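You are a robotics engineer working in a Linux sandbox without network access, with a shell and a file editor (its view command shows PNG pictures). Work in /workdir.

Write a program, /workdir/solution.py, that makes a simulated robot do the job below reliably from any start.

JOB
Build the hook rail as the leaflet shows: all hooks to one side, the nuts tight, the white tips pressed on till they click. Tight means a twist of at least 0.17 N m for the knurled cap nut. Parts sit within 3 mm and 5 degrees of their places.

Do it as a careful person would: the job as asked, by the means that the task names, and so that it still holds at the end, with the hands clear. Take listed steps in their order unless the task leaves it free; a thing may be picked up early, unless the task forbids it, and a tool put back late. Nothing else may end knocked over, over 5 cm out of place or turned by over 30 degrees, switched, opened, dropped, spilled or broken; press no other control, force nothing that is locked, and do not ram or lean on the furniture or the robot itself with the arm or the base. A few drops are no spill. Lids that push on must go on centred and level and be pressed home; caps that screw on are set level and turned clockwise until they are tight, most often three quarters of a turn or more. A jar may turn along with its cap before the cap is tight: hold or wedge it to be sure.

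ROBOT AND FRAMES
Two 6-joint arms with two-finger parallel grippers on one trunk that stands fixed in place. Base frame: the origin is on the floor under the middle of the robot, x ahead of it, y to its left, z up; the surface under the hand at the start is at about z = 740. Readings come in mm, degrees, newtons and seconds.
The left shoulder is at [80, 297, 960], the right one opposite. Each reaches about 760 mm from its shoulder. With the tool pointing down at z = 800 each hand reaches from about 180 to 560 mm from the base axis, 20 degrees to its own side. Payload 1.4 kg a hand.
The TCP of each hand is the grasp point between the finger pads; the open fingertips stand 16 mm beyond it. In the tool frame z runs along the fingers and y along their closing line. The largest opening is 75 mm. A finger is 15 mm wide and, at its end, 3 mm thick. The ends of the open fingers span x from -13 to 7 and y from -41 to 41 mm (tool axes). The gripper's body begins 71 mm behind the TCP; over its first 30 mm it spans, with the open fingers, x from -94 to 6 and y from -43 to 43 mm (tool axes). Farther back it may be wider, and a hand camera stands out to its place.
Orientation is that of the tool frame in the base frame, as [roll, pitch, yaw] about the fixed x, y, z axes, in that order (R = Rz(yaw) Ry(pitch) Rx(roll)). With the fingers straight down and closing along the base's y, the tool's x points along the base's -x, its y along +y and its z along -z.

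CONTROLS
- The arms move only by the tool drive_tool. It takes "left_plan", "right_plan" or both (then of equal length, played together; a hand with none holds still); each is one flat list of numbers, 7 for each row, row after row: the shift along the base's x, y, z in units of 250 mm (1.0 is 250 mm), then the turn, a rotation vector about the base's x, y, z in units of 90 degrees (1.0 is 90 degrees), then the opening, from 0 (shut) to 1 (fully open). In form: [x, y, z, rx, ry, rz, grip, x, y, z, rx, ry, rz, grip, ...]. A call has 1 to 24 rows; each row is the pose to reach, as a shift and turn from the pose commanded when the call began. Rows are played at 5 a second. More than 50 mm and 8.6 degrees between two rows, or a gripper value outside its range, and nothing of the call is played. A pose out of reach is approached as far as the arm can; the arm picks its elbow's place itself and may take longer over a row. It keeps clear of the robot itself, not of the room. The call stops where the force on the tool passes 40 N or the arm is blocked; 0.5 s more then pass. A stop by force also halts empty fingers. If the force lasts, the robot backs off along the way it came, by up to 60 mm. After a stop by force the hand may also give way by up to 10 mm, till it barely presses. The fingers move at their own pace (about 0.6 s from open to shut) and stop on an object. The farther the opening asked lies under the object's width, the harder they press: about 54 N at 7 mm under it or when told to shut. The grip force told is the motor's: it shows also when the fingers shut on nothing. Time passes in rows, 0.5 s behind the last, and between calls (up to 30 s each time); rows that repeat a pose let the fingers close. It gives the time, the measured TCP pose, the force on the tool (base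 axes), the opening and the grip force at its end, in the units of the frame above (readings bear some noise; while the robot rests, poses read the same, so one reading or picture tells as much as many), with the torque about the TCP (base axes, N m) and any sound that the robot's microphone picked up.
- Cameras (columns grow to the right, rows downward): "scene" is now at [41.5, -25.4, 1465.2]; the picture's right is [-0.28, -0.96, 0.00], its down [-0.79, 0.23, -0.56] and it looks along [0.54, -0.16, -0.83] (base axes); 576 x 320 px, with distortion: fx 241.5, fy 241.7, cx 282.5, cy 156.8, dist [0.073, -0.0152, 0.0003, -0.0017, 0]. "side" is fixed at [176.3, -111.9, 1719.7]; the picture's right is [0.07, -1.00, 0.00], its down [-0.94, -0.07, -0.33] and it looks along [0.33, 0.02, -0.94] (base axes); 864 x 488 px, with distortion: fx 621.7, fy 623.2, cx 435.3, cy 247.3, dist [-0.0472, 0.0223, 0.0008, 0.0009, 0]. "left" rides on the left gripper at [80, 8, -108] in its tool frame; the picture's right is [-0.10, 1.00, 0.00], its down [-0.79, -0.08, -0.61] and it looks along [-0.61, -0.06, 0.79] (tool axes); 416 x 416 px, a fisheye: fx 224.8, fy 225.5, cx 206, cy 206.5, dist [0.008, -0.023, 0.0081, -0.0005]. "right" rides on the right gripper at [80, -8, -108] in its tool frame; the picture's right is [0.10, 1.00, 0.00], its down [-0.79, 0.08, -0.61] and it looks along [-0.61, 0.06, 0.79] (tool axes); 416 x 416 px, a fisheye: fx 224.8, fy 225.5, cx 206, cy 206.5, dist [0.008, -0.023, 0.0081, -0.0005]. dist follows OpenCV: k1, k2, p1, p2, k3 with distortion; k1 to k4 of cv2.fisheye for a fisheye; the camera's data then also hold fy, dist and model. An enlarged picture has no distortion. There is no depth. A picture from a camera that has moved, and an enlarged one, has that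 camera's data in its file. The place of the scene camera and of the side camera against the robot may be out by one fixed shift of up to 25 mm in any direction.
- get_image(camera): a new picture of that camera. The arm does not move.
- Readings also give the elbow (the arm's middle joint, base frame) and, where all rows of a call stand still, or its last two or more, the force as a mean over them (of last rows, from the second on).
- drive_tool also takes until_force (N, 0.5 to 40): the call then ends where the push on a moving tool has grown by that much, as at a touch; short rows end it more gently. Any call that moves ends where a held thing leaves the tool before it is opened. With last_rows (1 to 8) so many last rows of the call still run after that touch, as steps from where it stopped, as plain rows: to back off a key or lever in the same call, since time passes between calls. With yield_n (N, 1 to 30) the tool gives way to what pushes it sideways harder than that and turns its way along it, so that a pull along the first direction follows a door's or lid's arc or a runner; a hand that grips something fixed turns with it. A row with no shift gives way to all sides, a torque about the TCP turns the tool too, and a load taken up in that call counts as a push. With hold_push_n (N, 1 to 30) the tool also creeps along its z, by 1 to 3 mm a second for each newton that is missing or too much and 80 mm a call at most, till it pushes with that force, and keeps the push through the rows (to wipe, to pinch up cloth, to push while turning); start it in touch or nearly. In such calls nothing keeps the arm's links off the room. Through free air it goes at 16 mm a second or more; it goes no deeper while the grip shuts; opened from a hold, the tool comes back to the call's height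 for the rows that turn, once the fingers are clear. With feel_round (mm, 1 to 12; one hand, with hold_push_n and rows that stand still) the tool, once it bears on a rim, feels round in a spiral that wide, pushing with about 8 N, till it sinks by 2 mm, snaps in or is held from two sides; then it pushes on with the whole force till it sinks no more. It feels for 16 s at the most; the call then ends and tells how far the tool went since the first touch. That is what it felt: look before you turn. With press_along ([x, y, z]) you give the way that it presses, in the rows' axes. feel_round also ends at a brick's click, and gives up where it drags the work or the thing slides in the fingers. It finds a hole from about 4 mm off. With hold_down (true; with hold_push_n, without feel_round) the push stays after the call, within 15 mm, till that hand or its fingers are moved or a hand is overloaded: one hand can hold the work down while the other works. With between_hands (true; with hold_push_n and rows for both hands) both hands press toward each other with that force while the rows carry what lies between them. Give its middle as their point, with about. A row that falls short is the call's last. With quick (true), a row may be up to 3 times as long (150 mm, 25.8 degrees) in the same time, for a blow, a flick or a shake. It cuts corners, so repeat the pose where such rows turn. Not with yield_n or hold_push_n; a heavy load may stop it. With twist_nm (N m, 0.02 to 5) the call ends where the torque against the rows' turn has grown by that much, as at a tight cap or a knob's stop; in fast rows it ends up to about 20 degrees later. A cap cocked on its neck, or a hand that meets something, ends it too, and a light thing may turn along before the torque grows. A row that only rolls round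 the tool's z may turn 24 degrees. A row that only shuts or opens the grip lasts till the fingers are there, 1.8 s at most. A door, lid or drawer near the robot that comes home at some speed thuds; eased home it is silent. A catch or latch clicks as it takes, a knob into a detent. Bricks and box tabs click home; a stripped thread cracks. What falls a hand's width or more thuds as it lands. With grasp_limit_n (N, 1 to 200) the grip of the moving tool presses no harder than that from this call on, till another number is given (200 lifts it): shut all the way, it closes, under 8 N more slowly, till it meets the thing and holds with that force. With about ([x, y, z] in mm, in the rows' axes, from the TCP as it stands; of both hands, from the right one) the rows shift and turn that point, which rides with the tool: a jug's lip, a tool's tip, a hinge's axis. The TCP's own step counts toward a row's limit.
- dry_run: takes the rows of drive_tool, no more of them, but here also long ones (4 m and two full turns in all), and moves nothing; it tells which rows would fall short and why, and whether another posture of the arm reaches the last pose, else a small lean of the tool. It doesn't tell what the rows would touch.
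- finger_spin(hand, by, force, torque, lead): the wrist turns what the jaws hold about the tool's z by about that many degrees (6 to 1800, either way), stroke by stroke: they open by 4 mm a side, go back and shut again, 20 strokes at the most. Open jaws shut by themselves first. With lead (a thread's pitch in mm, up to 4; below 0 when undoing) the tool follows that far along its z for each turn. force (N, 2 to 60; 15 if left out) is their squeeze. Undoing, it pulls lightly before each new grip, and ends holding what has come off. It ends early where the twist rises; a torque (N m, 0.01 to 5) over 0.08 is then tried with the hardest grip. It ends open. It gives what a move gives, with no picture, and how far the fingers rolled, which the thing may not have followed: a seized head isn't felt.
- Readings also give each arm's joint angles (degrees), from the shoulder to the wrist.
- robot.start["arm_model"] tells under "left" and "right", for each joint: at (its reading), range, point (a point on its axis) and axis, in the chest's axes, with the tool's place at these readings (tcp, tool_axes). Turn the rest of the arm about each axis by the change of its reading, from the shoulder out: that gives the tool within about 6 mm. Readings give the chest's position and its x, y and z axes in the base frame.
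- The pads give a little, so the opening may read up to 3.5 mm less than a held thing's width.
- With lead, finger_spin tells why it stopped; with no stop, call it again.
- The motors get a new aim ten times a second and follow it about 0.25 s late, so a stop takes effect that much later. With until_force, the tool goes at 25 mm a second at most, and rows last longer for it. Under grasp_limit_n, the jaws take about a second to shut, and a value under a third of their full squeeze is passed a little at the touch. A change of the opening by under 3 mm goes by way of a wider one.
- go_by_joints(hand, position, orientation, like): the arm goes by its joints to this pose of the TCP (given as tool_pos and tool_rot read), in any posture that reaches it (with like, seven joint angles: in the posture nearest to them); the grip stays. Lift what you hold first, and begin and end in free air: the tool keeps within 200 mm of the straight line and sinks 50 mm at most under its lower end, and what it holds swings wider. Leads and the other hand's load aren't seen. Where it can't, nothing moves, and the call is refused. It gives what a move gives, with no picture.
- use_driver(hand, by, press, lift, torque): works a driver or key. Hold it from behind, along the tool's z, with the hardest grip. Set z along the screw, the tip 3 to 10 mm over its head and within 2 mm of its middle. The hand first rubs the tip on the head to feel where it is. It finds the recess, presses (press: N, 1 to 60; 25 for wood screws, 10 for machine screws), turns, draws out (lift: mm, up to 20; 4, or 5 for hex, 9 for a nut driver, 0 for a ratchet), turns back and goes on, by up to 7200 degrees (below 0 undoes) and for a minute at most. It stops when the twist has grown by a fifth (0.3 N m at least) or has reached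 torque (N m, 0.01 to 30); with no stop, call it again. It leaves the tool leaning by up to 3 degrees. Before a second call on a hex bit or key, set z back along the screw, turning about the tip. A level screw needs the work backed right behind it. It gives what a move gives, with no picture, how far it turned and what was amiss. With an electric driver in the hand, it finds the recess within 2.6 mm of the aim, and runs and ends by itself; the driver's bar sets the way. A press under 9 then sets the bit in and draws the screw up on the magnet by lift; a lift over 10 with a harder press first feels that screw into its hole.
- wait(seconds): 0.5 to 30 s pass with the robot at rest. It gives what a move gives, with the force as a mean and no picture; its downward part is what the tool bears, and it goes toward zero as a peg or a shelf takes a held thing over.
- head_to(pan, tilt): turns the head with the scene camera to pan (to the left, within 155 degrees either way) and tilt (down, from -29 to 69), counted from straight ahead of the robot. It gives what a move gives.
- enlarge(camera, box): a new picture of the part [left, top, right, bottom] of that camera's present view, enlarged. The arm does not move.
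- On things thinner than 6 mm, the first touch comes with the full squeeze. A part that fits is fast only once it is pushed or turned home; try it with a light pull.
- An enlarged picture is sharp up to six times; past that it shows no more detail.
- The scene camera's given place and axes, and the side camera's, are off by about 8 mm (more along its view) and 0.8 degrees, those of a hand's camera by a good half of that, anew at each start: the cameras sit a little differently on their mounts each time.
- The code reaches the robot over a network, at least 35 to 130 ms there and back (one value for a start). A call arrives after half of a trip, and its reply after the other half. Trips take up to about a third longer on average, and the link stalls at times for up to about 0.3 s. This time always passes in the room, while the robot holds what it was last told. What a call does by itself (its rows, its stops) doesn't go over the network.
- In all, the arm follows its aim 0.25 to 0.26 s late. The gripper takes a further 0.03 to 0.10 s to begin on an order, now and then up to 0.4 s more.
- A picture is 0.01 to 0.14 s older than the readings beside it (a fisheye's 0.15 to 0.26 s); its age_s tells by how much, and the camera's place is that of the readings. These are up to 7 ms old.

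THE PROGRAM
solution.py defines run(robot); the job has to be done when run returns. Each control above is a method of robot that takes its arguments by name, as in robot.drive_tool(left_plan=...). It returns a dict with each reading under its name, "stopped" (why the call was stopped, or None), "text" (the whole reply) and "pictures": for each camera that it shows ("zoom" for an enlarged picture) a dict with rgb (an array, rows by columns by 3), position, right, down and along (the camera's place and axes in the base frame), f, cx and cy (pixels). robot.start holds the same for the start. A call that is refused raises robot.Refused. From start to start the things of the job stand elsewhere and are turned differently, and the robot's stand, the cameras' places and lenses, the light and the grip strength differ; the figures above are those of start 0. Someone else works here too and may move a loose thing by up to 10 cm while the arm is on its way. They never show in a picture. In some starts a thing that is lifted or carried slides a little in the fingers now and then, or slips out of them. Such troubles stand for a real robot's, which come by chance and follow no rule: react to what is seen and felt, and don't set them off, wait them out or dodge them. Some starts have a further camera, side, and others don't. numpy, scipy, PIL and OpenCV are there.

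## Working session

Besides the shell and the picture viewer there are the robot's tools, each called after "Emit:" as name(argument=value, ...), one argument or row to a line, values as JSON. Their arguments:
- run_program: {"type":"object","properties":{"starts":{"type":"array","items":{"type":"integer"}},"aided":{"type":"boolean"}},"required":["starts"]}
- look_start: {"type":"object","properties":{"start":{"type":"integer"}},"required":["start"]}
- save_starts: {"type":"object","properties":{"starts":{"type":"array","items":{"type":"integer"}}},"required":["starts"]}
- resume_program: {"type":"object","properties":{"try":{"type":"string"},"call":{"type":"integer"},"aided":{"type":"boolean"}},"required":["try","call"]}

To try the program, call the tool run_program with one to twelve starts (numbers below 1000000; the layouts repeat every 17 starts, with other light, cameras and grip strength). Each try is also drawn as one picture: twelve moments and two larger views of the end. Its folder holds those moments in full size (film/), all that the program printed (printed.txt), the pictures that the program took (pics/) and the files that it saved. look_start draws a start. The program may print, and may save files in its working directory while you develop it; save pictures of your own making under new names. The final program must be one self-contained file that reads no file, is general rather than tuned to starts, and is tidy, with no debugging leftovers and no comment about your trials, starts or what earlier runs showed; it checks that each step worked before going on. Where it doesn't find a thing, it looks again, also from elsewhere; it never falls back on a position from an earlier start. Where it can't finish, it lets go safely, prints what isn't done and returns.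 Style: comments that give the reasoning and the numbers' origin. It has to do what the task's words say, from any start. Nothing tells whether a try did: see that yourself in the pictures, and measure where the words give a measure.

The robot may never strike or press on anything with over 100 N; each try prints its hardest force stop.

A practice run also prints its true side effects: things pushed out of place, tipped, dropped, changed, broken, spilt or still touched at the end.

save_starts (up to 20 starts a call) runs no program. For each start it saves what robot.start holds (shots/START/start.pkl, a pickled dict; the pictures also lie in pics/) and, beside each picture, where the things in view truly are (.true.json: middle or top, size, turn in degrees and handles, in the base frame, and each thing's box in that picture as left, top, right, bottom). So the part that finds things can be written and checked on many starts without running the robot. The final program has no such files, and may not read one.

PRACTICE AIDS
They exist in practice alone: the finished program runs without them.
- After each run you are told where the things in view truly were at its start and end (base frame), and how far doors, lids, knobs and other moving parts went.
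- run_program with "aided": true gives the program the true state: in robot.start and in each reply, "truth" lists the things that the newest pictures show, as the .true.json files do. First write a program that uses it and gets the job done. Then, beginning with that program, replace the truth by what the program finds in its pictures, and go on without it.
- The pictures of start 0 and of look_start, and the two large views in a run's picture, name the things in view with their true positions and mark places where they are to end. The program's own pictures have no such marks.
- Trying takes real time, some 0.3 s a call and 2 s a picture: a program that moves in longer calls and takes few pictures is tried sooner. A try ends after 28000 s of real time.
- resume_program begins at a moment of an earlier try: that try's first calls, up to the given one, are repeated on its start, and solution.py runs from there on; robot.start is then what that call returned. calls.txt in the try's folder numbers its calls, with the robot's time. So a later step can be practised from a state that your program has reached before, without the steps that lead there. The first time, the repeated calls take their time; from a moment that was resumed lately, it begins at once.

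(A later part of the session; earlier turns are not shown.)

View /workdir/runs/026_start44/film.png

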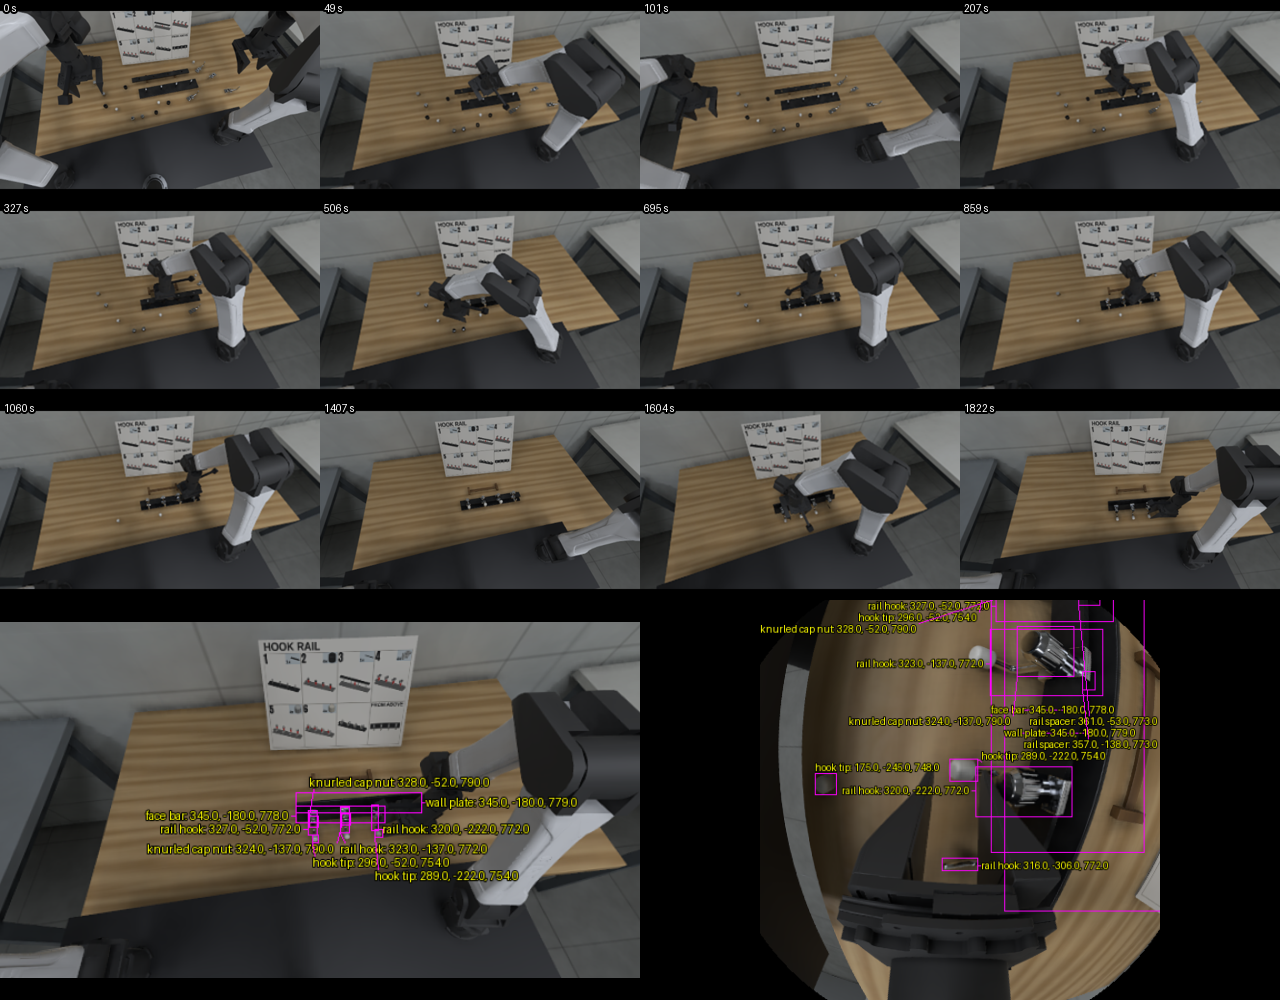

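```bash
cd /workdir && n=$(grep -n "SETBACK no tip" runs/026_start44/log.txt | cut -d: -f1); tail -n +$n runs/026_start44/log.txt | grep -v "^     \|route [12] [1-9][0-9]" | cut -c1-170 | head -90; ls runs/026_start44/v1[2-6]*_id.jpg | cut -d/ -f3 | tr '\n' ' '
```

```text
SETBACK no tip is to be found 1371.00
follow [0.1 2.2 0.7] -0.16 0.57
survey 1371.00  doubtful  [ 402.1 -174.   739.3]
follow [-1.8  1.8  0.7] 0.40 0.50
survey 1371.00  doubtful  [ 402.1 -174.   739.3]
  settle [0.2 0.4 0.1] [ 0.2  0.2 -0.3]
== sweep [ 210. -300.  740.] right [('nut', array([ 187., -245.,  740.]))]
  settle [ 0.3 -0.4 -0.3] [-0.1  0.2 -0. ]
  settle [-0.2  0.1  0.2] [-0.1 -0.1  0.1]
== examine nut [ 186.7 -244.8  740. ] right 1432.20
  found 1 tip [ 190.1 -241.   741. ] 0.00
  found 0 [] [] []
== relay tip -40 0.00 0.00 tip right 0.30 [ 190.1 -241.   741. ] [ 280. -100.  740.] 108.84 1432.20
  route 12 7.65
  settle [-0.1 -0.1 -0.5] [-0.3  0.  -0.1]
look tip [1.1 0.3 2.5] 0.00 1.00
STOP right a row fell short [ 205.1 -243.4  805.3] [ 0.8 -0.7 -1.1]
STOP right a row fell short [ 205.1 -243.4  805.4] [ 1.7  0.  -1.8]
SETBACK the right hand was stopped on its way 1459.50
follow [0.6 2.6 0.7] -0.18 0.57
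survey 1466.30  doubtful tip 190 -241, [ 402.1 -174.   739.3]
  settle [ 0.2 -0.7 -1.4] [-0.4 -0.1  0.3]
  settle [ 0.2 -1.2 -0.4] [-0.4  0.   0.1]
== examine tip [ 190.1 -241.   740. ] right 1483.20
  found 1 tip [ 190.1 -241.   740.8] -0.00
  found 0 [] [] []
== relay tip -40 0.00 0.00 tip right 0.30 [ 190.1 -241.   740.8] [ 280. -100.  740.] 108.84 1483.20
  route 12 -10.18
STOP right a row fell short [ 221.  -250.2  811.2] [ 0.5  0.2 -0.1]
SETBACK the right hand was stopped on its way 1504.00
follow [-12.2   2.7   0.7] -0.49 0.35
survey 1510.70  doubtful tip 190 -241, tip 312 -45, tip 308 -219, tip 311 -131, [ 389.9 -171.4  739.3]
  route 3 27.13
  settle [-0.1 -1.4 -1.5] [ 0.2 -0.8 -0.4]
  route 3 27.76
  settle [-1.  -1.3 -1. ] [ 0.  -0.3 -0.3]
== examine tip [ 190.1 -241.   740. ] right 1529.00
  found 1 tip [ 190.1 -241.1  740.3] 0.00
  found 0 [] [] []
  route 3 27.70
  settle [-0.7 -2.3 -2.4] [ 0.3 -0.1 -0.3]
  settle [0.5 1.3 1.7] [ 0.4 -0.3 -0.2]
== examine tip [312.1 -44.7 740. ] right 1546.10
  found 1 lying tip [308.7 -44.  740.3] 179.96
  found 0 [] [] []
  route 3 22.45
  settle [0.6 0.7 1. ] [ 0.1 -0.1 -0.1]
  settle [-0.1  0.9  0.6] [-0.2 -0.1  0.1]
== examine tip [ 307.9 -218.6  740. ] right 1578.10
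  found 1 None None None
  route 3 23.41
  settle [-0.1  0.2  0.2] [0.  0.1 0.1]
  settle [-0.2 -0.2  0.2] [-0.1  0.   0.1]
== examine tip [ 310.7 -130.7  740. ] right 1611.40
  found 1 lying tip [ 309.1 -128.3  742. ] 179.21
  found 0 [] [] []
== relay lying tip 0 180 0.00 lying tip right 2.50 [ 309.1 -128.3  742. ] [280.  40. 740.] -121.65 1611.40
  settle [0.4 0.4 0.7] [-0.1 -0.3  0.1]
look lying tip [-1.5 -0.   0.1] -1.26 0.56
  settle [-0.2  0.   0.2] [-0.2  0.1  0.1]
look lying tip [ 0.6 -0.2  0.4] 0.55 0.59
shut 17.10 [-1.1  1.2  1.6] [ 0.2 -0.4 -0.5]
SETBACK the fingers missed a lying tip 1652.70
  route 3 16.27
follow [-0.  -2.   0.7] -0.63 0.34
survey 1660.40 lying tip 309 -44, tip 190 -241, doubtful lying tip 309 -128, tip 307 -220, [ 389.9 -171.4  739.3]
  route 3 25.66
  settle [ 0.7 -0.2 -0.2] [ 0.   0.1 -0.1]
  settle [ 0.4 -0.  -0.2] [ 0.   0.  -0.1]
== examine lying tip [ 308.9 -128.3  740. ] right 1678.30
  found 1 lying tip [ 309.  -130.9  742.4] -168.44
  found 0 [] [] []
  route 3 27.02
  settle [ 0.7  0.5 -0. ] [ 0.  -0.1 -0. ]
  settle [-0.7 -0.6 -0.6] [0.2 0.2 0. ]
== examine tip [ 307.3 -220.   740. ] right 1713.50
  found 1 lying tip [ 305.1 -215.6  743.1] -174.88
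  found 0 [] [] []
== relay lying tip 0 180 0.00 lying tip right 2.50 [ 305.1 -215.6  743.1] [ 440. -420.  740.] 158.35 1713.50
  settle [-1.5 -0.6  0.3] [ 0.   0.2 -0.1]
look lying tip [-0.6  0.4  1. ] -8.32 0.67
  settle [ 0.1 -0.2  0.6] [-0.1  0.  -0.1]
look lying tip [0.2 0.  1. ] 1.41 0.65
shut 17.10 [-1.   0.2  2.8] [ 0.5  0.6 -0.8]
SETBACK the fingers missed a lying tip 1755.40
  route 3 18.74
follow [ 3.1 -2.3  0.7] -0.12 0.37
survey 1762.10 lying tip 309 -44, lying tip 309 -131, tip 190 -241, doubtful lying tip 305 -216, [ 389.9 -171.4  739.3]
  settle [-0.7 -0.3 -0.6] [ 0.1  0.1 -0.1]
  settle [1.2 0.4 0.1] [ 0.1 -0.2  0.1]
v137_id.jpg v138_id.jpg v152_id.jpg v153_id.jpg v155_id.jpg v156_id.jpg v161_id.jpg v162_id.jpg v163_id.jpg v164_id.jpg v167_id.jpg v168_id.jpg v169_id.jpg 
```

```bash
cd /workdir && f=runs/026_start65/log.txt; n=$(grep -n "STATE hook" $f | cut -d: -f1); tail -n +$n $f | grep -v "^     \|route [12] [1-9][0-9]\|settle\|^look\|^held\|^press" | cut -c1-150 | awk '/^stroke/{c++; if(c%6!=1) next} !/^stroke/{c=0} {print}' | head -90
```

```text
STATE hook 757.00 call 446 {'drive_tool': [312, 818.1999999999999], 'head_to': [2, 2.6], 'get_image': [4, 9.299999999999999], 'enlarge': [128, 203.899
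== fetch nut -20 0.00 0.00 nut right 2.50 [ 279.2 -127.   740. ] [467.8  51.6 781.4] -82.83 757.00
  route 3 32.68
shut 20.10 [ 0.3 -0.6  0.4] [-0.3  0.6 -1. ]
  route 4 16.42
  hook [1.4 3.3 0.2] 0.73 [-0.  0.  0.]
pin [1.4 3.3 0.3] 0.97
touch -7.14 [ 2.   1.4 -0.7]
peck 0 0 depth 7.45 [-0.1  1.7] [0.3 0.4 3.7]
spanner 40 119.00
STOP right a row fell short [469.1  53.8 810.3] [0.3 0.3 0.5]
SETBACK the hand was stopped beside a nut 796.50
STOP right a row fell short [468.   52.1 821. ] [ 0.9  1.1 -2.1]
  route 3 11.08
follow [-2.1 -1.1  0.6] -0.17 0.40
survey 807.40 nut 595 204, nut 519 137, nut 374 130, tip 386 -311, tip 369 -381, tip 304 -171, tip 284 -270, doubtful tip 465 147, [440.4 -70.  739.4]
SETBACK a nut is not where it was 824.10
follow [-2.1  0.4  0.6] -0.18 0.42
survey 833.50 nut 595 204, nut 519 137, nut 374 130, tip 386 -311, tip 369 -381, tip 304 -171, tip 284 -270, doubtful tip 465 147, [440.4 -70.  739.4]
== examine tip [465.5 146.6 740. ] left 833.50
  found 1 lying nut [457.6 149.5 739. ] 107.20
  found 0 [] [] []
== fetch nut 25 0.00 0.00 nut right 2.50 [374.  130.2 740. ] [469.   54.3 781.4] 37.03 833.50
  route 3 37.91
shut 20.80 [0.1 0.7 1.5] [ 0.3 -0.9  0.5]
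  hook [-0.5 -2.4 -0. ] 0.72 [-0.  -0.2  0. ]
pin [-0.5 -2.6 -0. ] 0.74
touch -1.75 [-2.  -2.2 -0.1]
peck 0 0 depth -0.43 [-0.2 -1.4] [-3.  -1.7 -0.7]
peck 1.50 0 depth 0.30 [0.6 0.6] [-4.5 -3.7  0.8]
peck -1.50 0 depth -0.58 [-3.2 -3.2] [-2.2 -1.3 -1.1]
peck 0 1.50 depth 0.45 [-2.1  1.2] [-3.1 -2.9 -0.2]
peck 0 -1.50 depth 0.28 [ 0.4 -1.6] [3.8 3.  2.5]
peck 3 0 depth 7.39 [0.8 1.8] [-4.9 -3.9 -1. ]
spanner 40 119.00
stroke 118 20.50 [-4.5 -4.9  2.3] 0.03 0.64 None
stroke 829 20.10 [0.9 1.2 3.1] 0.05 2.94 None
stroke 1539 20.80 [-2.4 -2.6  1. ] 0.07 4.04 None
stroke 2182 20.10 [-2.2 -1.3  0.7] -0.11 1.70  7 (right hand): the torque grew by the amount
== relay nut 0 0.00 0.00 nut left 2.50 [519.4 136.8 740. ] [320.   0. 740.] -52.99 873.70
shut 20.80 [0.4 1.  0.7] [ 0.3 -0.9  1.6]
  route 3 28.20
set down True [-0.1 -0.2  3. ]
== fetch nut 0 0.00 0.00 nut right 2.50 [319.9  -0.2 740. ] [449.5 -30.6 781.4] -72.99 1074.20
shut 20.80 [0.1 0.7 2. ] [-0.1 -1.2 -1.2]
  route 3 30.33
  hook [2.6 3.5 0.3] 0.72 [-0.   0.1 -0. ]
pin [2.6 3.7 0.3] 0.91
touch 0.74 [-0.8 -0.6  1.8]
peck 0 0 depth 6.54 [ 0.6 -0.4] [-0.3  0.1  1.3]
spanner 10 204.00
STOP right a row fell short [452.2 -27.2 813.7] [-0.8 -1.   0.8]
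SETBACK the hand was stopped beside a nut 1152.40
STOP right a row fell short [448.3 -29.2 816.2] [ 2.   1.  -0.8]
  route 3 16.42
follow [-1.  -2.5  0.6] 0.01 0.49
survey 1162.30 lying nut 458 150, nut 595 204, tip 386 -311, tip 369 -381, tip 304 -171, tip 284 -270, doubtful  [441.8 -69.1 739.4]
shut 20.80 [-0.4  0.3  3. ] [-0.3 -0.8  2.5]
spanner 10 204.00
STOP right a row fell short [451.2 -28.7 806.7] [ 1.8  0.6 -2.4]
SETBACK the hand was stopped beside a nut 1187.80
STOP right a row fell short [450.2 -29.8 814.7] [0.8 1.1 0.3]
  route 3 16.08
follow [-2.1 -4.   0.6] -0.33 0.42
survey 1197.80 lying nut 458 150, nut 595 204, tip 386 -311, tip 369 -381, tip 304 -171, tip 284 -270, doubtful  [441.8 -69.1 739.4]
shut 20.80 [3.1 1.  4.5] [-0.6  0.4  2.2]
spanner 10 204.00
stroke 204 20.10 [2.3 3.  0. ] 0.03 -0.55 None
stroke 1424 20.50 [6.6 3.1 1.6] 0.05 1.12 None
== relay nut 20 0.00 0.00 nut left 2.50 [594.6 204.2 740. ] [320. -40. 740.] -53.21 1111.80
shut 20.80 [-4.6  0.4  0.3] [ 0.   0.1 -1.1]
  route 3 28.80
set down True [-0.2 -0.1  3.1]
== fetch nut 0 0.00 0.00 nut right 2.50 [319.8 -40.1 740. ] [ 432.1 -110.4  781.4] 26.79 1328.60
shut 20.50 [0.2 0.8 3.6] [0.9 1.2 1.8]
  hook [ 1.3 -1.3 -0.6] 0.53 [-0.6 -0.2  0.3]
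pin [ 0.7 -1.6 -0.3] 0.91
touch -0.59 [-2.3 -0.8  0.5]
peck 0 0 depth 7.34 [-0.3  1.6] [-0.2 -0.1  0.3]
spanner 0 204.00
stroke 204 20.10 [ 5.   3.8 -0.5] 0.07 -2.64 None
stroke 1427 20.80 [3.8 1.5 1.5] 0.04 -1.02 None
== relay lying nut 35 180 0.00 lying nut left 2.50 [457.6 149.5 739. ] [320.    0.  750.6] -113.07 1366.50
shut 20.10 [0.9 0.3 0.5] [ 0.4 -0.2 -1.2]
set down True [-1.  -0.3  2.8]
== examine lying nut [322.9   9.  740. ] right 1564.00
  found 1 nut [327.9  16.6 740.2] -0.00
  found 0 [] [] []
== fetch nut 0 0.00 0.00 nut right 2.50 [327.9  16.6 740.2] [ 413.5 -194.5  781.4] 16.93 1564.00
shut 20.80 [-2.5 -2.6  1.3] [0.7 0.  0.6]
```

```bash
cd /workdir && grep -h "  route" runs/026_start*/log.txt | awk '$3<10' | sort -k3 -n | awk '{printf "%s:%s ", $2,$3}' | cut -c1-900; echo; grep -c "  route" runs/026_start*/log.txt | cut -d: -f2 | paste -sd+ | bc; for s in 49; do f=runs/026_start$s/log.txt; grep -B7 "SETBACK the fingers missed" $f | grep -v "settle\|route" | cut -c1-150; done; grep -B7 "SETBACK" runs/026_start35/log.txt runs/026_start43/log.txt runs/026_start34/log.txt -h | grep -v "settle" | cut -c1-150
```

```text
12:-10.18 12:6.45 12:6.45 12:6.45 12:6.45 12:6.45 12:6.45 12:6.45 12:6.45 12:7.65 

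== fetch hook 0 180 0.00 hook right 2.50 [ 478.3 -483.5  740. ] [ 462.5 -187.3  762.7] -177.43 475.50
look hook [ 1.7  3.4 -0.5] 0.65 0.41
look hook [ 2.   0.4 -0.6] 0.26 0.48
shut 0.00 [ 0.2 -0.8  1.6] [ 0.6 -0.4  1.8]
SETBACK the fingers missed a hook 492.30
--
== fetch hook 25 180 0.00 hook right 2.50 [ 597.4 -450.   740. ] [ 465.8 -272.   762.7] -177.32 571.90
look hook [ 0.2  4.2 -0.2] -1.10 0.37
look hook [-0.3 -0.4 -1.5] 1.99 0.51
shut 0.00 [ 0.4 -0.1  3.3] [ 1.4 -0.7  2. ]
SETBACK the fingers missed a hook 586.30
--
== fetch hook 25 180 0.00 hook right 2.50 [ 561.8 -548.3  740. ] [ 465.8 -272.   762.7] -177.32 611.80
look hook [-0.8  5.7 -0.1] 0.95 0.38
look hook [2.8 0.4 0.4] 0.28 0.51
shut 0.00 [0.5 0.2 2.9] [ 2.  -0.8  2.4]
SETBACK the fingers missed a hook 639.50
--
== fetch hook 25 180 0.00 hook right 2.50 [ 566.3 -550.5  738.2] [ 465.8 -272.   762.7] -177.32 663.00
look hook [ 1.2  2.6 -0.6] -2.21 0.46
look hook [ 1.6 -0.1  0.1] -0.73 0.56
shut 0.00 [-0.2  0.3  3.1] [ 2.6 -1.4  3.6]
SETBACK the fingers missed a hook 687.10
press 10.23 6.03 [1.  0.3 9. ] True
== fetch tip 0 0.00 0.00 tip right 2.50 [ 290.3 -129.6  740. ] [ 363.4 -174.4  794.1] 20.12 1162.50
  route 1 14.92
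look tip [ 0.6  1.3 -0.1] 0.00 0.99
look tip [ 0.2 -0.1  0.9] 0.00 1.00
SETBACK the fingers met something beside a tip 1175.50
--
set down True [-0.8 -0.8  4.3]
== fetch tip 0 0.00 0.00 tip right 2.50 [ 279.2 -120.8  740. ] [ 363.1 -343.7  794.1] -9.85 1348.60
  route 1 17.50
look tip [2.3 1.7 0.2] 0.00 0.94
look tip [-0.6 -0.6  0.9] 0.00 0.99
SETBACK the fingers met something beside a tip 1363.10
--
  route 1 16.27
look hook [-2.   1.6 -0.2] 0.27 0.52
look hook [0.3 0.6 0.3] 0.04 0.55
shut 18.50 [-0.4  0.4  4.6] [ 0.1  0.1 -0.9]
held 18.50 [-2.3  0.  -2.2] [0.1 4.3 2.5] 0.16
SETBACK a hook does not lie in the hand as it should 505.00
--
held 17.70 [-0.8  0.3 -0.6] [-0.3  0.7  4.2] 0.48
  route 1 17.64
held 17.70 [ 0.  -0.2 -0.4] [ 0.2 -0.6  2.9] 0.68
pin [-2.4 -1.1 -0.2] 0.71
touch -1.39 [ 0.  -0.6  1.1]
STOP right a row fell short [488.  -15.8 822.3] [-2.5 -2.9 -0.6]
SETBACK the right hand was stopped on its way 533.30bash: bc: command not found
```

```bash
cd /workdir && for s in 49 35; do grep "^table\|^cal\|^fingers" runs/026_start$s/log.txt | cut -c1-230; done; grep -A3 "SETBACK the fingers missed" runs/026_start49/log.txt | head -3; grep "^look hook\|^shut\|== fetch hook\|== relay hook" runs/026_start49/log.txt | cut -c1-120 | sed -n 9,50p; ls runs/026_start49/v*_hook.jpg | cut -d/ -f3 | tr '\n' ' '
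```

```text
fingers right [-3.   3.  -0.3] 0.41
fingers right [-3.   3.   0.8] [ 0.3  0.  -0.4] 0.56
cal right [0.4 0.6 0.3 0.6 0.9 1.9 0.7 0.6 0.8 1.4 1.  1.3 0.5 1.2 2.7 2.5 1.2 2.3 0.9 2. ]
table [378.9  40.4 764.3] [ 2.9  3.8 -0.7]
table [ 339.6 -259.6  755.8] [ 2.6 -0.5  3. ]
table [ 400.4 -481.3  755.8] [ 0.1 -0.2  1.4]
table [ 560.6 -379.1  755.4] [-0.8  0.7  0.9]
cal [-0.1  0.9  1.1 -6.4 -1.4 -1.4 -6.6 -0.2 13.1 -0.7 -1.  -0.2 -0.3  2.1  0.2] [ 463.6 -229.6  736.6] [0.4 0.4 0.7 1.  1.  2.3 1.  1.1 1.  1.7 0.8 2.2 3.5 1.8 1.2 2.1 3.1 1.6 1.2 1.2]
fingers left [-2.1 -1.6  6.2] 0.51
fingers left [-2.2 -2.6  7.4] [-0.1 -0.1  0.1] 0.57
cal left [0.9 1.  1.2 0.9 3.3 1.5 0.9 0.7 0.2 0.7 1.1 2. ]
table [499.6 220.1 754.7] [ 3.2 -1.   2.5]
table [319.9 140.1 757. ] [ 2.3 -1.3  3. ]
table [600.  260.9 751.6] [1.6 0.1 1.6]
cal [ 0.1  0.2  2.7 -3.4  0.9  1.1 -2.8 -9.7  7.9  0.2  0.3  0.3 -1.   0.8 -0. ] [ 463.6 -229.6  736.7] [1.  1.1 2.4 1.9 3.1 1.9 1.4 0.8 0.9 1.2 1.3 2.3]
fingers right [ 3.6  2.4 -2.3] 0.45
fingers right [ 3.6  2.4 -1.9] [ 0.1 -0.1 -0.3] 0.56
cal right [0.4 0.3 1.  2.3 1.8 1.6 0.3 1.9 3.5 2.5 3.6 1.6 1.5 2.1 1.6 1.  2.  2.  0.4 2.8]
table [359.1  20.1 757.4] [1.5 0.4 1.8]
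table [ 300.3 -219.4  758.1] [1.  1.  2.2]
table [ 379.3 -540.9  757.2] [ 0.3 -0.6  1.3]
table [ 599.9 -540.1  754.4] [-3.1  1.9  1.5]
cal [ -0.1   0.9   0.1   1.1  -0.2  -1.7   7.9 -14.8   2.3  -0.5  -1.3  -0.6  -0.5   0.8   0.1] [ 403.3 -216.4  738.1] [0.4 0.3 0.7 1.6 1.9 1.3 0.2 2.5 4.  2.7 3.8 1.8 1.8 2.7 2.2 1.1 2.2 1.8 0.3 2. ]
fingers left [-2.7  1.5  3. ] 0.49
fingers left [-3.1  1.4  3.1] [ 0.1  0.  -0.2] 0.57
cal left [0.9 1.9 1.  1.4 1.1 1.5 1.  1.  0.5 0.2 0.7 0.7 1.1 0.6 0.6 0.9]
table [480.7 181.4 753.7] [ 0.9 -0.7  1.8]
table [279.8 141.  756.6] [ 1.9 -1.1  3.4]
table [598.  258.8 751.4] [ 0.9 -0.6  3.7]
cal [ -0.1   0.1   0.7   2.8   1.4   0.6   9.5 -16.6   0.1   0.4  -0.1   0.3  -0.4   0.9  -0.3] [ 403.3 -216.4  738.1] [0.7 2.  3.1 2.3 3.3 1.8 1.1 1.1 1.  0.8 0.9 1.1 0.8 1.1 0.6 1.2]
SETBACK the fingers missed a hook 492.30
  route 12 6.45
follow [0.3 0.3 3.3] -0.22 0.49
look hook [ 0.5  0.5 -0.1] 1.28 0.69
shut 18.90 [0.6 0.3 2.2] [ 1.1 -0.2 -0.4]
== fetch hook 0 180 0.00 hook right 2.50 [ 478.3 -483.5  740. ] [ 462.5 -187.3  762.7] -177.43 475.50
look hook [ 1.7  3.4 -0.5] 0.65 0.41
look hook [ 2.   0.4 -0.6] 0.26 0.48
shut 0.00 [ 0.2 -0.8  1.6] [ 0.6 -0.4  1.8]
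== fetch hook 10 180 0.00 hook right 2.50 [ 481.3 -482.3  737.6] [ 462.5 -187.3  762.7] -177.43 515.50
look hook [ 4.   2.4 -0.4] 0.58 0.43
look hook [-3.2 -0.2 -1.1] 1.23 0.72
shut 18.90 [1.1 0.5 1.7] [ 0.1 -0.3 -0.2]
== fetch hook 25 180 0.00 hook right 2.50 [ 597.4 -450.   740. ] [ 465.8 -272.   762.7] -177.32 571.90
look hook [ 0.2  4.2 -0.2] -1.10 0.37
look hook [-0.3 -0.4 -1.5] 1.99 0.51
shut 0.00 [ 0.4 -0.1  3.3] [ 1.4 -0.7  2. ]
== fetch hook 25 180 0.00 hook right 2.50 [ 561.8 -548.3  740. ] [ 465.8 -272.   762.7] -177.32 611.80
look hook [-0.8  5.7 -0.1] 0.95 0.38
look hook [2.8 0.4 0.4] 0.28 0.51
shut 0.00 [0.5 0.2 2.9] [ 2.  -0.8  2.4]
== fetch hook 25 180 0.00 hook right 2.50 [ 566.3 -550.5  738.2] [ 465.8 -272.   762.7] -177.32 663.00
look hook [ 1.2  2.6 -0.6] -2.21 0.46
look hook [ 1.6 -0.1  0.1] -0.73 0.56
shut 0.00 [-0.2  0.3  3.1] [ 2.6 -1.4  3.6]
== fetch hook 25 180 0.00 hook right 2.50 [ 606.7 -444.3  739.1] [ 465.8 -272.   762.7] -177.32 710.30
look hook [ 0.3 -2.3 -0. ] -2.67 0.43
look hook [-2.6 -1.8 -1.7] 2.92 0.35
shut 18.60 [ 3.9 -0.5  1.9] [ 0.5 -0.2 -0. ]
== fetch hook 30 180 0.00 hook right 2.50 [ 570.8 -554.4  738.2] [ 469.6 -356.   762.7] -177.33 755.20
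look hook [ 4.3  3.  -0.1] -4.34 0.43
look hook [-1.9 -0.8 -1.6] 1.63 0.64
shut 18.90 [-2.8  1.4  1.8] [-0.5 -0.8  0.1]
shut 20.20 [0.  0.1 0.3] [ 0.5  0.2 -0.7]
shut 20.70 [-0.1  0.2  0.8] [-0.1  0.1 -0. ]
shut 20.70 [-0.7 -0.5  1. ] [-0.   0.4  1.1]
shut 20.50 [-0.3 -0.1  0.6] [-0.5 -0.2 -0.4]
shut 13.80 [-0.8  0.7  0.8] [-0.7 -0.5 -0.5]
shut 13.80 [0.1 0.1 1.4] [-0.8  0.3  0.5]
shut 13.80 [-0.5  0.4  1. ] [-0.   0.7  0.3]
shut 13.30 [-2.5  2.   1.3] [-0.5 -0.   0.8]
shut 13.30 [-2.2 -2.5  0.9] [-0.8  0.4 -0.4]
v069_hook.jpg v070_hook.jpg v071_hook.jpg v072_hook.jpg v074_hook.jpg v075_hook.jpg v081_hook.jpg v082_hook.jpg v083_hook.jpg v084_hook.jpg v086_hook.jpg v087_hook.jpg v093_hook.jpg v094_hook.jpg v100_hook.jpg v101_hook.jpg v107_hook.jpg v108_hook.jpg v109_hook.jpg v110_hook.jpg v112_hook.jpg v113_hook.jpg v114_hook.jpg v115_hook.jpg 
```

```bash
cd /workdir && wc -l src/*.py dev/*.py && cat build.sh && cat src/10_kin.py src/15_shapes.py
```

```text
   115 src/10_kin.py
   237 src/15_shapes.py
    55 src/20_view.py
   164 src/25_fit.py
   201 src/30_survey.py
   290 src/40_arm.py
   234 src/50_plan.py
   284 src/60_job.py
   171 src/65_hands.py
   289 src/70_build.py
    49 dev/00_log.py
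    33 dev/collect1.py
    17 dev/e1.py
    16 dev/e2.py
    23 dev/e3.py
    35 dev/e4.py
    12 dev/e5.py
    57 dev/e6.py
    17 dev/e7.py
     6 dev/main.py
  2305 total
#!/bin/bash
# build.sh [dev file]: src/*.py (+ dev main) -> solution.py
cd /workdir; cat src/*.py $@ > solution.py; python3 -m py_compile solution.py
import copy
import functools
import itertools

import numpy as np
import cv2
from scipy.spatial import ConvexHull
from scipy.optimize import least_squares
from scipy.spatial.transform import Rotation

# ---------------------------------------------------------------- geometry
# All lengths are in mm, all angles in degrees.

UP = np.array([0.0, 0.0, 1.0])
DOWN = np.diag([-1.0, 1.0, -1.0])    # tool axes: fingers down, camera toward the robot
TABLE = 740.0                        # the calibration makes this the table's height


def norm(v):
    return np.sqrt(np.einsum("...i,...i", v, v))


def unit(v):
    return v / np.maximum(norm(v), 1e-9)[..., None]


def wrap(angle, period=360.0):
    return (angle + period / 2) % period - period / 2


def heading(v):
    return np.degrees(np.arctan2(v[..., 1], v[..., 0]))


def flat(angle):
    """Level unit vector with this heading."""
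    a = np.radians(angle)
    return np.stack([np.cos(a), np.sin(a), 0 * a], -1)


def turn(axis, angle):
    """Rotation about x (0), y (1) or z (2); takes arrays of angles too."""
    a = np.radians(np.asarray(angle, float))
    i, j = (axis + 1) % 3, (axis + 2) % 3
    m = np.zeros(a.shape + (3, 3))
    m[..., axis, axis] = 1
    m[..., i, i] = m[..., j, j] = np.cos(a)
    m[..., j, i] = np.sin(a)
    m[..., i, j] = -np.sin(a)
    return m


def from_rotvec(v):
    return Rotation.from_rotvec(v, degrees=True).as_matrix()


def to_rotvec(m):
    return Rotation.from_matrix(m).as_rotvec(degrees=True)


def between(origin, end, step, angle):
    """Poses from the origin straight to the end, at most `step` and `angle` apart."""
    shift, swing = end[0] - origin[0], to_rotvec(end[1] @ origin[1].T)
    count = int(max(1, np.ceil(norm(shift) / step), np.ceil(norm(swing) / angle)))
    return [(origin[0] + shift * s, from_rotvec(swing * s) @ origin[1]) for s in np.arange(1, count + 1) / count]


def attitude(yaw, tilt=0.0, roll=0.0):
    """Tool axes. yaw: where the camera looks; tilt swings the fingers that way,
    about their closing line; roll lifts one end of the closing line."""
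    return turn(2, yaw) @ turn(0, roll) @ turn(1, -np.asarray(tilt, float)) @ DOWN


# ---------------------------------------------------------------- kinematics
# Link lengths as robot.start["arm_model"] gives them; both arms are alike.

SHOULDER_OUT, UPPER_ARM, FOREARM = 20.0, 264.0, float(np.hypot(245, 60))
FOREARM_KINK = float(np.degrees(np.arctan2(60, 245)))
WRIST_LINK = 74.0
WRIST_TO_TCP = np.array([44.0, 0.0, 166.3])      # tool axes
# Joint ranges: pan, shoulder, elbow, wrist pitch, wrist yaw (0 = straight), roll.
# The elbow stays bent: a stretched arm reads its joints' friction as a force of 40 N.
JOINT_LOW = np.array([-120.0, -60.0, FOREARM_KINK + 14, -88.0, -88.0, -118.0])
JOINT_HIGH = np.array([120.0, 118.0, 165.0, 88.0, 88.0, 118.0])


def forward(q):
    """TCP position (from the top of the pan axis) and tool axes for joint angles q."""
    upper = np.radians(q[..., 1])
    fore = np.radians(q[..., 1] + q[..., 2] - FOREARM_KINK)
    pitch = q[..., 1] + q[..., 2] + q[..., 3]
    link = np.radians(pitch)
    out = SHOULDER_OUT + UPPER_ARM * np.sin(upper) + FOREARM * np.sin(fore) + WRIST_LINK * np.sin(link)
    up = UPPER_ARM * np.cos(upper) + FOREARM * np.cos(fore) + WRIST_LINK * np.cos(link)
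    axes = turn(2, q[..., 0]) @ turn(1, pitch - 180) @ turn(0, q[..., 4]) @ turn(2, q[..., 5]) @ DOWN
    return flat(q[..., 0]) * out[..., None] + UP * up[..., None] + axes @ WRIST_TO_TCP, axes


def inverse(pos, axes):
    """Joint angles, elbow up. Out of reach, the elbow comes out under its lower end."""
    wrist = pos - axes @ WRIST_TO_TCP
    pan = heading(wrist)
    local = turn(2, -pan) @ axes
    pitch = np.degrees(np.arctan2(local[..., 0, 2], local[..., 2, 2])) % 360
    yaw = np.degrees(np.arcsin(np.clip(local[..., 1, 2], -1, 1)))
    rest = turn(0, -yaw) @ turn(1, 180 - pitch) @ local @ DOWN
    out = norm(wrist[..., :2]) - SHOULDER_OUT - WRIST_LINK * np.sin(np.radians(pitch))
    up = wrist[..., 2] - WRIST_LINK * np.cos(np.radians(pitch))
    cos_bend = (out ** 2 + up ** 2 - UPPER_ARM ** 2 - FOREARM ** 2) / (2 * UPPER_ARM * FOREARM)
    bend = np.arccos(np.clip(cos_bend, -1, 1))
    shoulder = np.degrees(np.arctan2(out, up)
                          - np.arctan2(FOREARM * np.sin(bend), UPPER_ARM + FOREARM * np.cos(bend)))
    elbow = np.degrees(bend) + FOREARM_KINK - 100 * np.maximum(cos_bend - 1, 0)
    return np.stack([pan, shoulder, elbow, pitch - shoulder - elbow, yaw, heading(rest[..., 0])], -1)



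# ---------------------------------------------------------------- shapes
# Every thing is a few convex solids. Each has `edges` to look for in a picture, `points`
# all over it, and a `gap` to other points, which tells what hides or would touch what.

def segment(start, end, step):
    """Points along a straight edge, each followed by the edge's direction."""
    count = max(1, int(round(norm(end - start) / step)))
    points = start + np.outer((np.arange(count) + 0.5) / count, end - start)
    return np.c_[points, np.tile(unit(end - start), (count, 1))]


def circle(radius, height, step):
    around = np.linspace(0, 360, max(8, int(2 * np.pi * radius / step)), endpoint=False)
    return np.c_[flat(around) * radius + UP * height, flat(around + 90)]


class Lathe:
    """A turned solid: (radius, height) pairs from its foot up, and the radii of the holes
    in its foot and top. On a smooth one only the outline shows, on the others every rim."""

    def __init__(self, profile, at=(0, 0, 0), bores=(0, 0), smooth=False, flutes=()):
        self.radii, self.heights = np.array(profile, float).T
        self.at, self.bores, self.smooth, self.flutes = np.array(at, float), bores, smooth, flutes

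    def points(self):
        heights = np.union1d(self.heights, np.arange(self.heights[0] + 5, self.heights[-1] - 2, 5))
        return np.concatenate([circle(np.interp(z, self.heights, self.radii), z, 4.0)[:, :3] for z in heights]) + self.at

    def gap(self, points):
        local = points - self.at
        z = local[..., 2]
        return np.maximum(norm(local[..., :2]) - np.interp(z, self.heights, self.radii),
                          np.maximum(self.heights[0] - z, z - self.heights[-1]))

    def edges(self, eye, step):
        eye = eye - self.at
        r, z = self.radii, self.heights
        # A face is seen where the cosine of the angle from the eye's side exceeds its limit.
        limits = (r[:-1] - (z[:-1] - eye[2]) * np.diff(r) / np.diff(z)) / norm(eye[:2])
        limits = np.r_[2 * np.sign(eye[2] - z[0]), limits, 2 * np.sign(z[-1] - eye[2])]
        found = [circle(bore, height, step) for bore, height in zip(self.bores, z[[0, -1]]) if bore]
        found += [segment(flat(a) * r[0] + UP * (z[0] + 2), flat(a) * r[1] + UP * z[1], step) for a in self.flutes]
        for i in range(len(r)):
            rim = circle(r[i], z[i], step)
            cosine = rim[:, :2] @ unit(eye[:2]) / r[i]
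            below, above = cosine > limits[i], cosine > limits[i + 1]
            found.append(rim[below ^ above if self.smooth else below | above])
            if abs(limits[i + 1]) < 1:
                for way in flat(heading(eye) + np.degrees(np.arccos(limits[i + 1])) * np.array([-1, 1])):
                    found.append(segment(way * r[i] + UP * z[i], way * r[i + 1] + UP * z[i + 1], step))
        return np.concatenate(found) + np.r_[self.at, 0, 0, 0]


class Hull:
    """The convex solid round these corners."""

    def __init__(self, corners):
        self.hull = ConvexHull(corners)
        self.corners, self.planes = self.hull.points, np.unique(self.hull.equations.round(6), axis=0)

    def creases(self):
        faces, normals = self.hull.simplices, self.hull.equations[:, :3]
        return [self.corners[np.intersect1d(faces[a], faces[b])] for a, others in enumerate(self.hull.neighbors)
                for b in others if a < b and normals[a] @ normals[b] < 0.99]

    def points(self):
        return np.r_[self.corners, self.edges(None, 5.0)[:, :3]]

    def gap(self, points):
        heights = self.planes[:, :3] @ points.reshape(-1, 3).T + self.planes[:, 3:]
        return heights.max(0).reshape(points.shape[:-1])

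    def edges(self, eye, step):
        return np.concatenate([segment(a, b, step) for a, b in self.creases])


class Drilled:
    """A flat solid with upright holes through it."""

    def __init__(self, solid, places, radius):
        self.solid, self.places, self.radius, self.points = solid, places, radius, solid.points

    def gap(self, points):
        to_hole = norm(points[..., None, :2] - self.places[:, :2]).min(-1)
        return np.maximum(self.solid.gap(points), self.radius - to_hole)

    def edges(self, eye, step):
        # The rims are drawn closer than the long edges, since they alone tell the lengthwise place.
        rims = [circle(self.radius, z, step / 2) + np.r_[place, 0, 0, 0]
                for z in np.unique(self.solid.corners[:, 2]) for place in self.places]
        return np.concatenate([self.solid.edges(eye, step)] + rims)


class Posed:
    """A solid that is turned and shifted."""

    def __init__(self, solid, pos, axes):
        self.solid, self.pos, self.axes = solid, np.array(pos, float), axes
        self.points = solid.points @ axes.T + self.pos

    def gap(self, points):
        return self.solid.gap((points - self.pos) @ self.axes)

    def edges(self, eye, step):
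        found = self.solid.edges((eye - self.pos) @ self.axes, step)
        return np.c_[found[:, :3] @ self.axes.T + self.pos, found[:, 3:] @ self.axes.T]


def block(xs, ys, zs):
    return Hull([(x, y, z) for x in xs for y in ys for z in zs])


def fingers(opening, length):
    """The last `length` mm of both fingers, in tool axes. As the hand's camera shows them,
    they are straight on its side, and widen and thicken evenly from a flat end."""
    return [Hull([(x, side * ((opening + PAD_GIVE) / 2 + y), FINGERTIP - back) for back in (0, length)
                  for x in (7, -4.2 - 0.9 * back) for y in (0, 2.75 + 0.173 * back)]) for side in (-1, 1)]


# The parts' sizes, measured in enlarged pictures. A part's origin is in the middle of
# its foot (a hook's: under its hub); a hook's prong lies along x, the rail along y.
FINGERTIP = 16.0
PAD_GIVE = 1.3           # the opening reads this much under the gap between the fingers
PAD = np.array([(x, 0, FINGERTIP - back) for back in np.arange(0, 12, 0.5)
                for x in np.linspace(7, -4.2 - 0.9 * back, 24)])      # points all over a pad's end
STUD_PLACES = np.outer([127.5, 42.5, -42.5, -127.5], [0, 1, 0])
STUD_TOP = 56.0
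PRONG = np.array([46.3, 0.0, 0.0])
PRONG_TOP, HUB_TOP = 40.0, 16.0


def stud(at):
    return [Lathe([(4, 8), (4, 39)], at, smooth=True), Lathe([(4, 38.7), (4, 54.4), (2.9, STUD_TOP)], at)]


def cap_nut(at, flutes=()):
    return [Lathe([(10.7, 0), (10.9, 15.3)], at, (4.6, 0), True, flutes), Lathe([(10.9, 16.6), (8, 21.6), (7.3, 22)], at)]


HOOK_ARM = [Lathe([(3.5, 13), (3.5, 38.8), (2.4, PRONG_TOP)], PRONG),                  # prong, bend and rod
            Posed(Lathe([(3.5, -1.3), (3.5, 8.7)], smooth=True), (41, 0, 7.7), turn(1, 45)),
            Posed(Lathe([(3.5, 8), (3.5, 41.3)], smooth=True), (0, 0, 7.7), turn(1, 90))]
HOOK_BODY = [Lathe([(10, 4.3), (10, 15), (9, HUB_TOP)], bores=(4.6, 4.6))] + [           # hub, saddle and lips
    block((side * inner, side * 19), (-11, 11), zs) for side in (-1, 1) for inner, zs in ((5.5, (4, 7.7)), (15.5, (0.3, 4)))]
SHAPES = {
    "stud": stud((0, 0, 0)),
    "plate": [block((-30, 30), (-170, 170), (0, 8))] + [solid for at in STUD_PLACES for solid in stud(at)],
    "bar": [Drilled(block((-15, 15), (-170, 170), (0, 6)), STUD_PLACES, 4.7)],
    "spacer": [Lathe([(10, 0), (10, 16)], bores=(5.6, 5.6))],
    "nut": cap_nut((0, 0, 0)),
    "tip": [Lathe([(7.5, 0), (7.5, 12.6), (6.1, 14.6), (4, 16)], bores=(4.2, 0), smooth=True)],
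    "hook": HOOK_ARM + HOOK_BODY,
}

# How a dropped part can come to rest, from its convex hull and centre of mass. In the part's
# own axes: what points down, the line to grip along and the point to grip at; then that
# point's height. The shape is built over that point, with y as the line and its top toward x.
RESTS = {
    "lying spacer": ((1, 0, 0), (0, 1, 0), (0, 0, 10), 9.7),
    "lying nut": ((1, 0, 0), (0, 1, 0), (0, 0, 11), 10.8),
    "lying tip": ((1, 0, 0), (0, 1, 0), (0, 0, 9), 7.4),
    "left-lying hook": ((0, 0.98, 0.21), (-1, 0, 0), (0, -8, 5), 19.4),
    "right-lying hook": ((0, -0.98, 0.21), (1, 0, 0), (0, 8, 5), 19.4),
    "upturned nut": ((0, 0, 1), (0, 1, 0), (0, 0, 8), 14.0),
    "upturned tip": ((0, 0, 1), (0, 1, 0), (0, 0, 6), 10.0),
    "upturned hook": ((-0.41, 0, 0.91), (0, -1, 0), (0, 0, 8), 11.3),
}


def fallen(kind, down, line, point, height):
    up = -unit(np.array(down, float))
    axes = np.array([np.cross(line, up), line, up])
    # A standing nut's flutes mirror the table and don't show; on top of a lying one they glitter.
    solids = cap_nut((0, 0, 0), range(150, 211, 15)) if kind == "lying nut" else SHAPES[kind.split()[-1]]
    return [Posed(solid, UP * height - axes @ point, axes) for solid in solids]


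SHAPES.update({kind: fallen(kind, *rest) for kind, rest in RESTS.items()})
PART_KINDS = ("spacer", "nut", "tip", "hook", *RESTS)
ROUND = ("spacer", "nut", "tip", "upturned nut", "upturned tip")         # alike from all sides
SIGHT_STEPS = np.r_[0.5, 1, 2, 3, 4.5, 6:30:2, 30:100:4, 100:200:8]      # along a line of sight


class Thing:
    """Solids with a pose: a part, the fingers, or something in the way."""

    def __init__(self, kind, pos, axes=np.eye(3), solids=None):
        self.kind, self.pos, self.axes = kind, np.array(pos, float), axes
        self.solids = SHAPES[kind] if solids is None else solids
        self.match = 0.0

    def at(self, pos, axes=None):
        return Thing(self.kind, pos, self.axes if axes is None else axes, self.solids)

    def seen_from(self, pos, axes):
        """The same thing in the frame with this pose."""
        return self.at((self.pos - pos) @ axes, axes.T @ self.axes)

    def carried_by(self, pos, axes):
        return self.at(pos + axes @ self.pos, axes @ self.axes)

    def world(self, points):
        return points @ self.axes.T + self.pos

    def gap(self, points):
        """About how far these points are from it; below 0 inside."""
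        local = (points - self.pos) @ self.axes
        return functools.reduce(np.minimum, (solid.gap(local) for solid in self.solids))

    @property
    def sort(self):
        """What it is, however it lies."""
        return self.kind.split()[-1]

    @property
    def yaw(self):
        return heading(self.axes[:, 0])

    def skin(self):
        """Points along its edges, close enough that no finger fits between them."""
        return self.world(np.concatenate([solid.points for solid in self.solids]))

    def edges(self, eye, step, cover=()):
        """Points on the edges that show from there, and the edges' directions."""
        found = np.concatenate([solid.edges((eye - self.pos) @ self.axes, step) for solid in self.solids])
        points = self.world(found[:, :3])
        rays = points[:, None] + unit(eye - points)[:, None] * SIGHT_STEPS[:, None]
        seen = self.gap(rays).min(1) > -0.15
        for other in cover:
            seen &= other.gap(rays).min(1) > 0.7
        return points[seen], found[seen, 3:] @ self.axes.T
```

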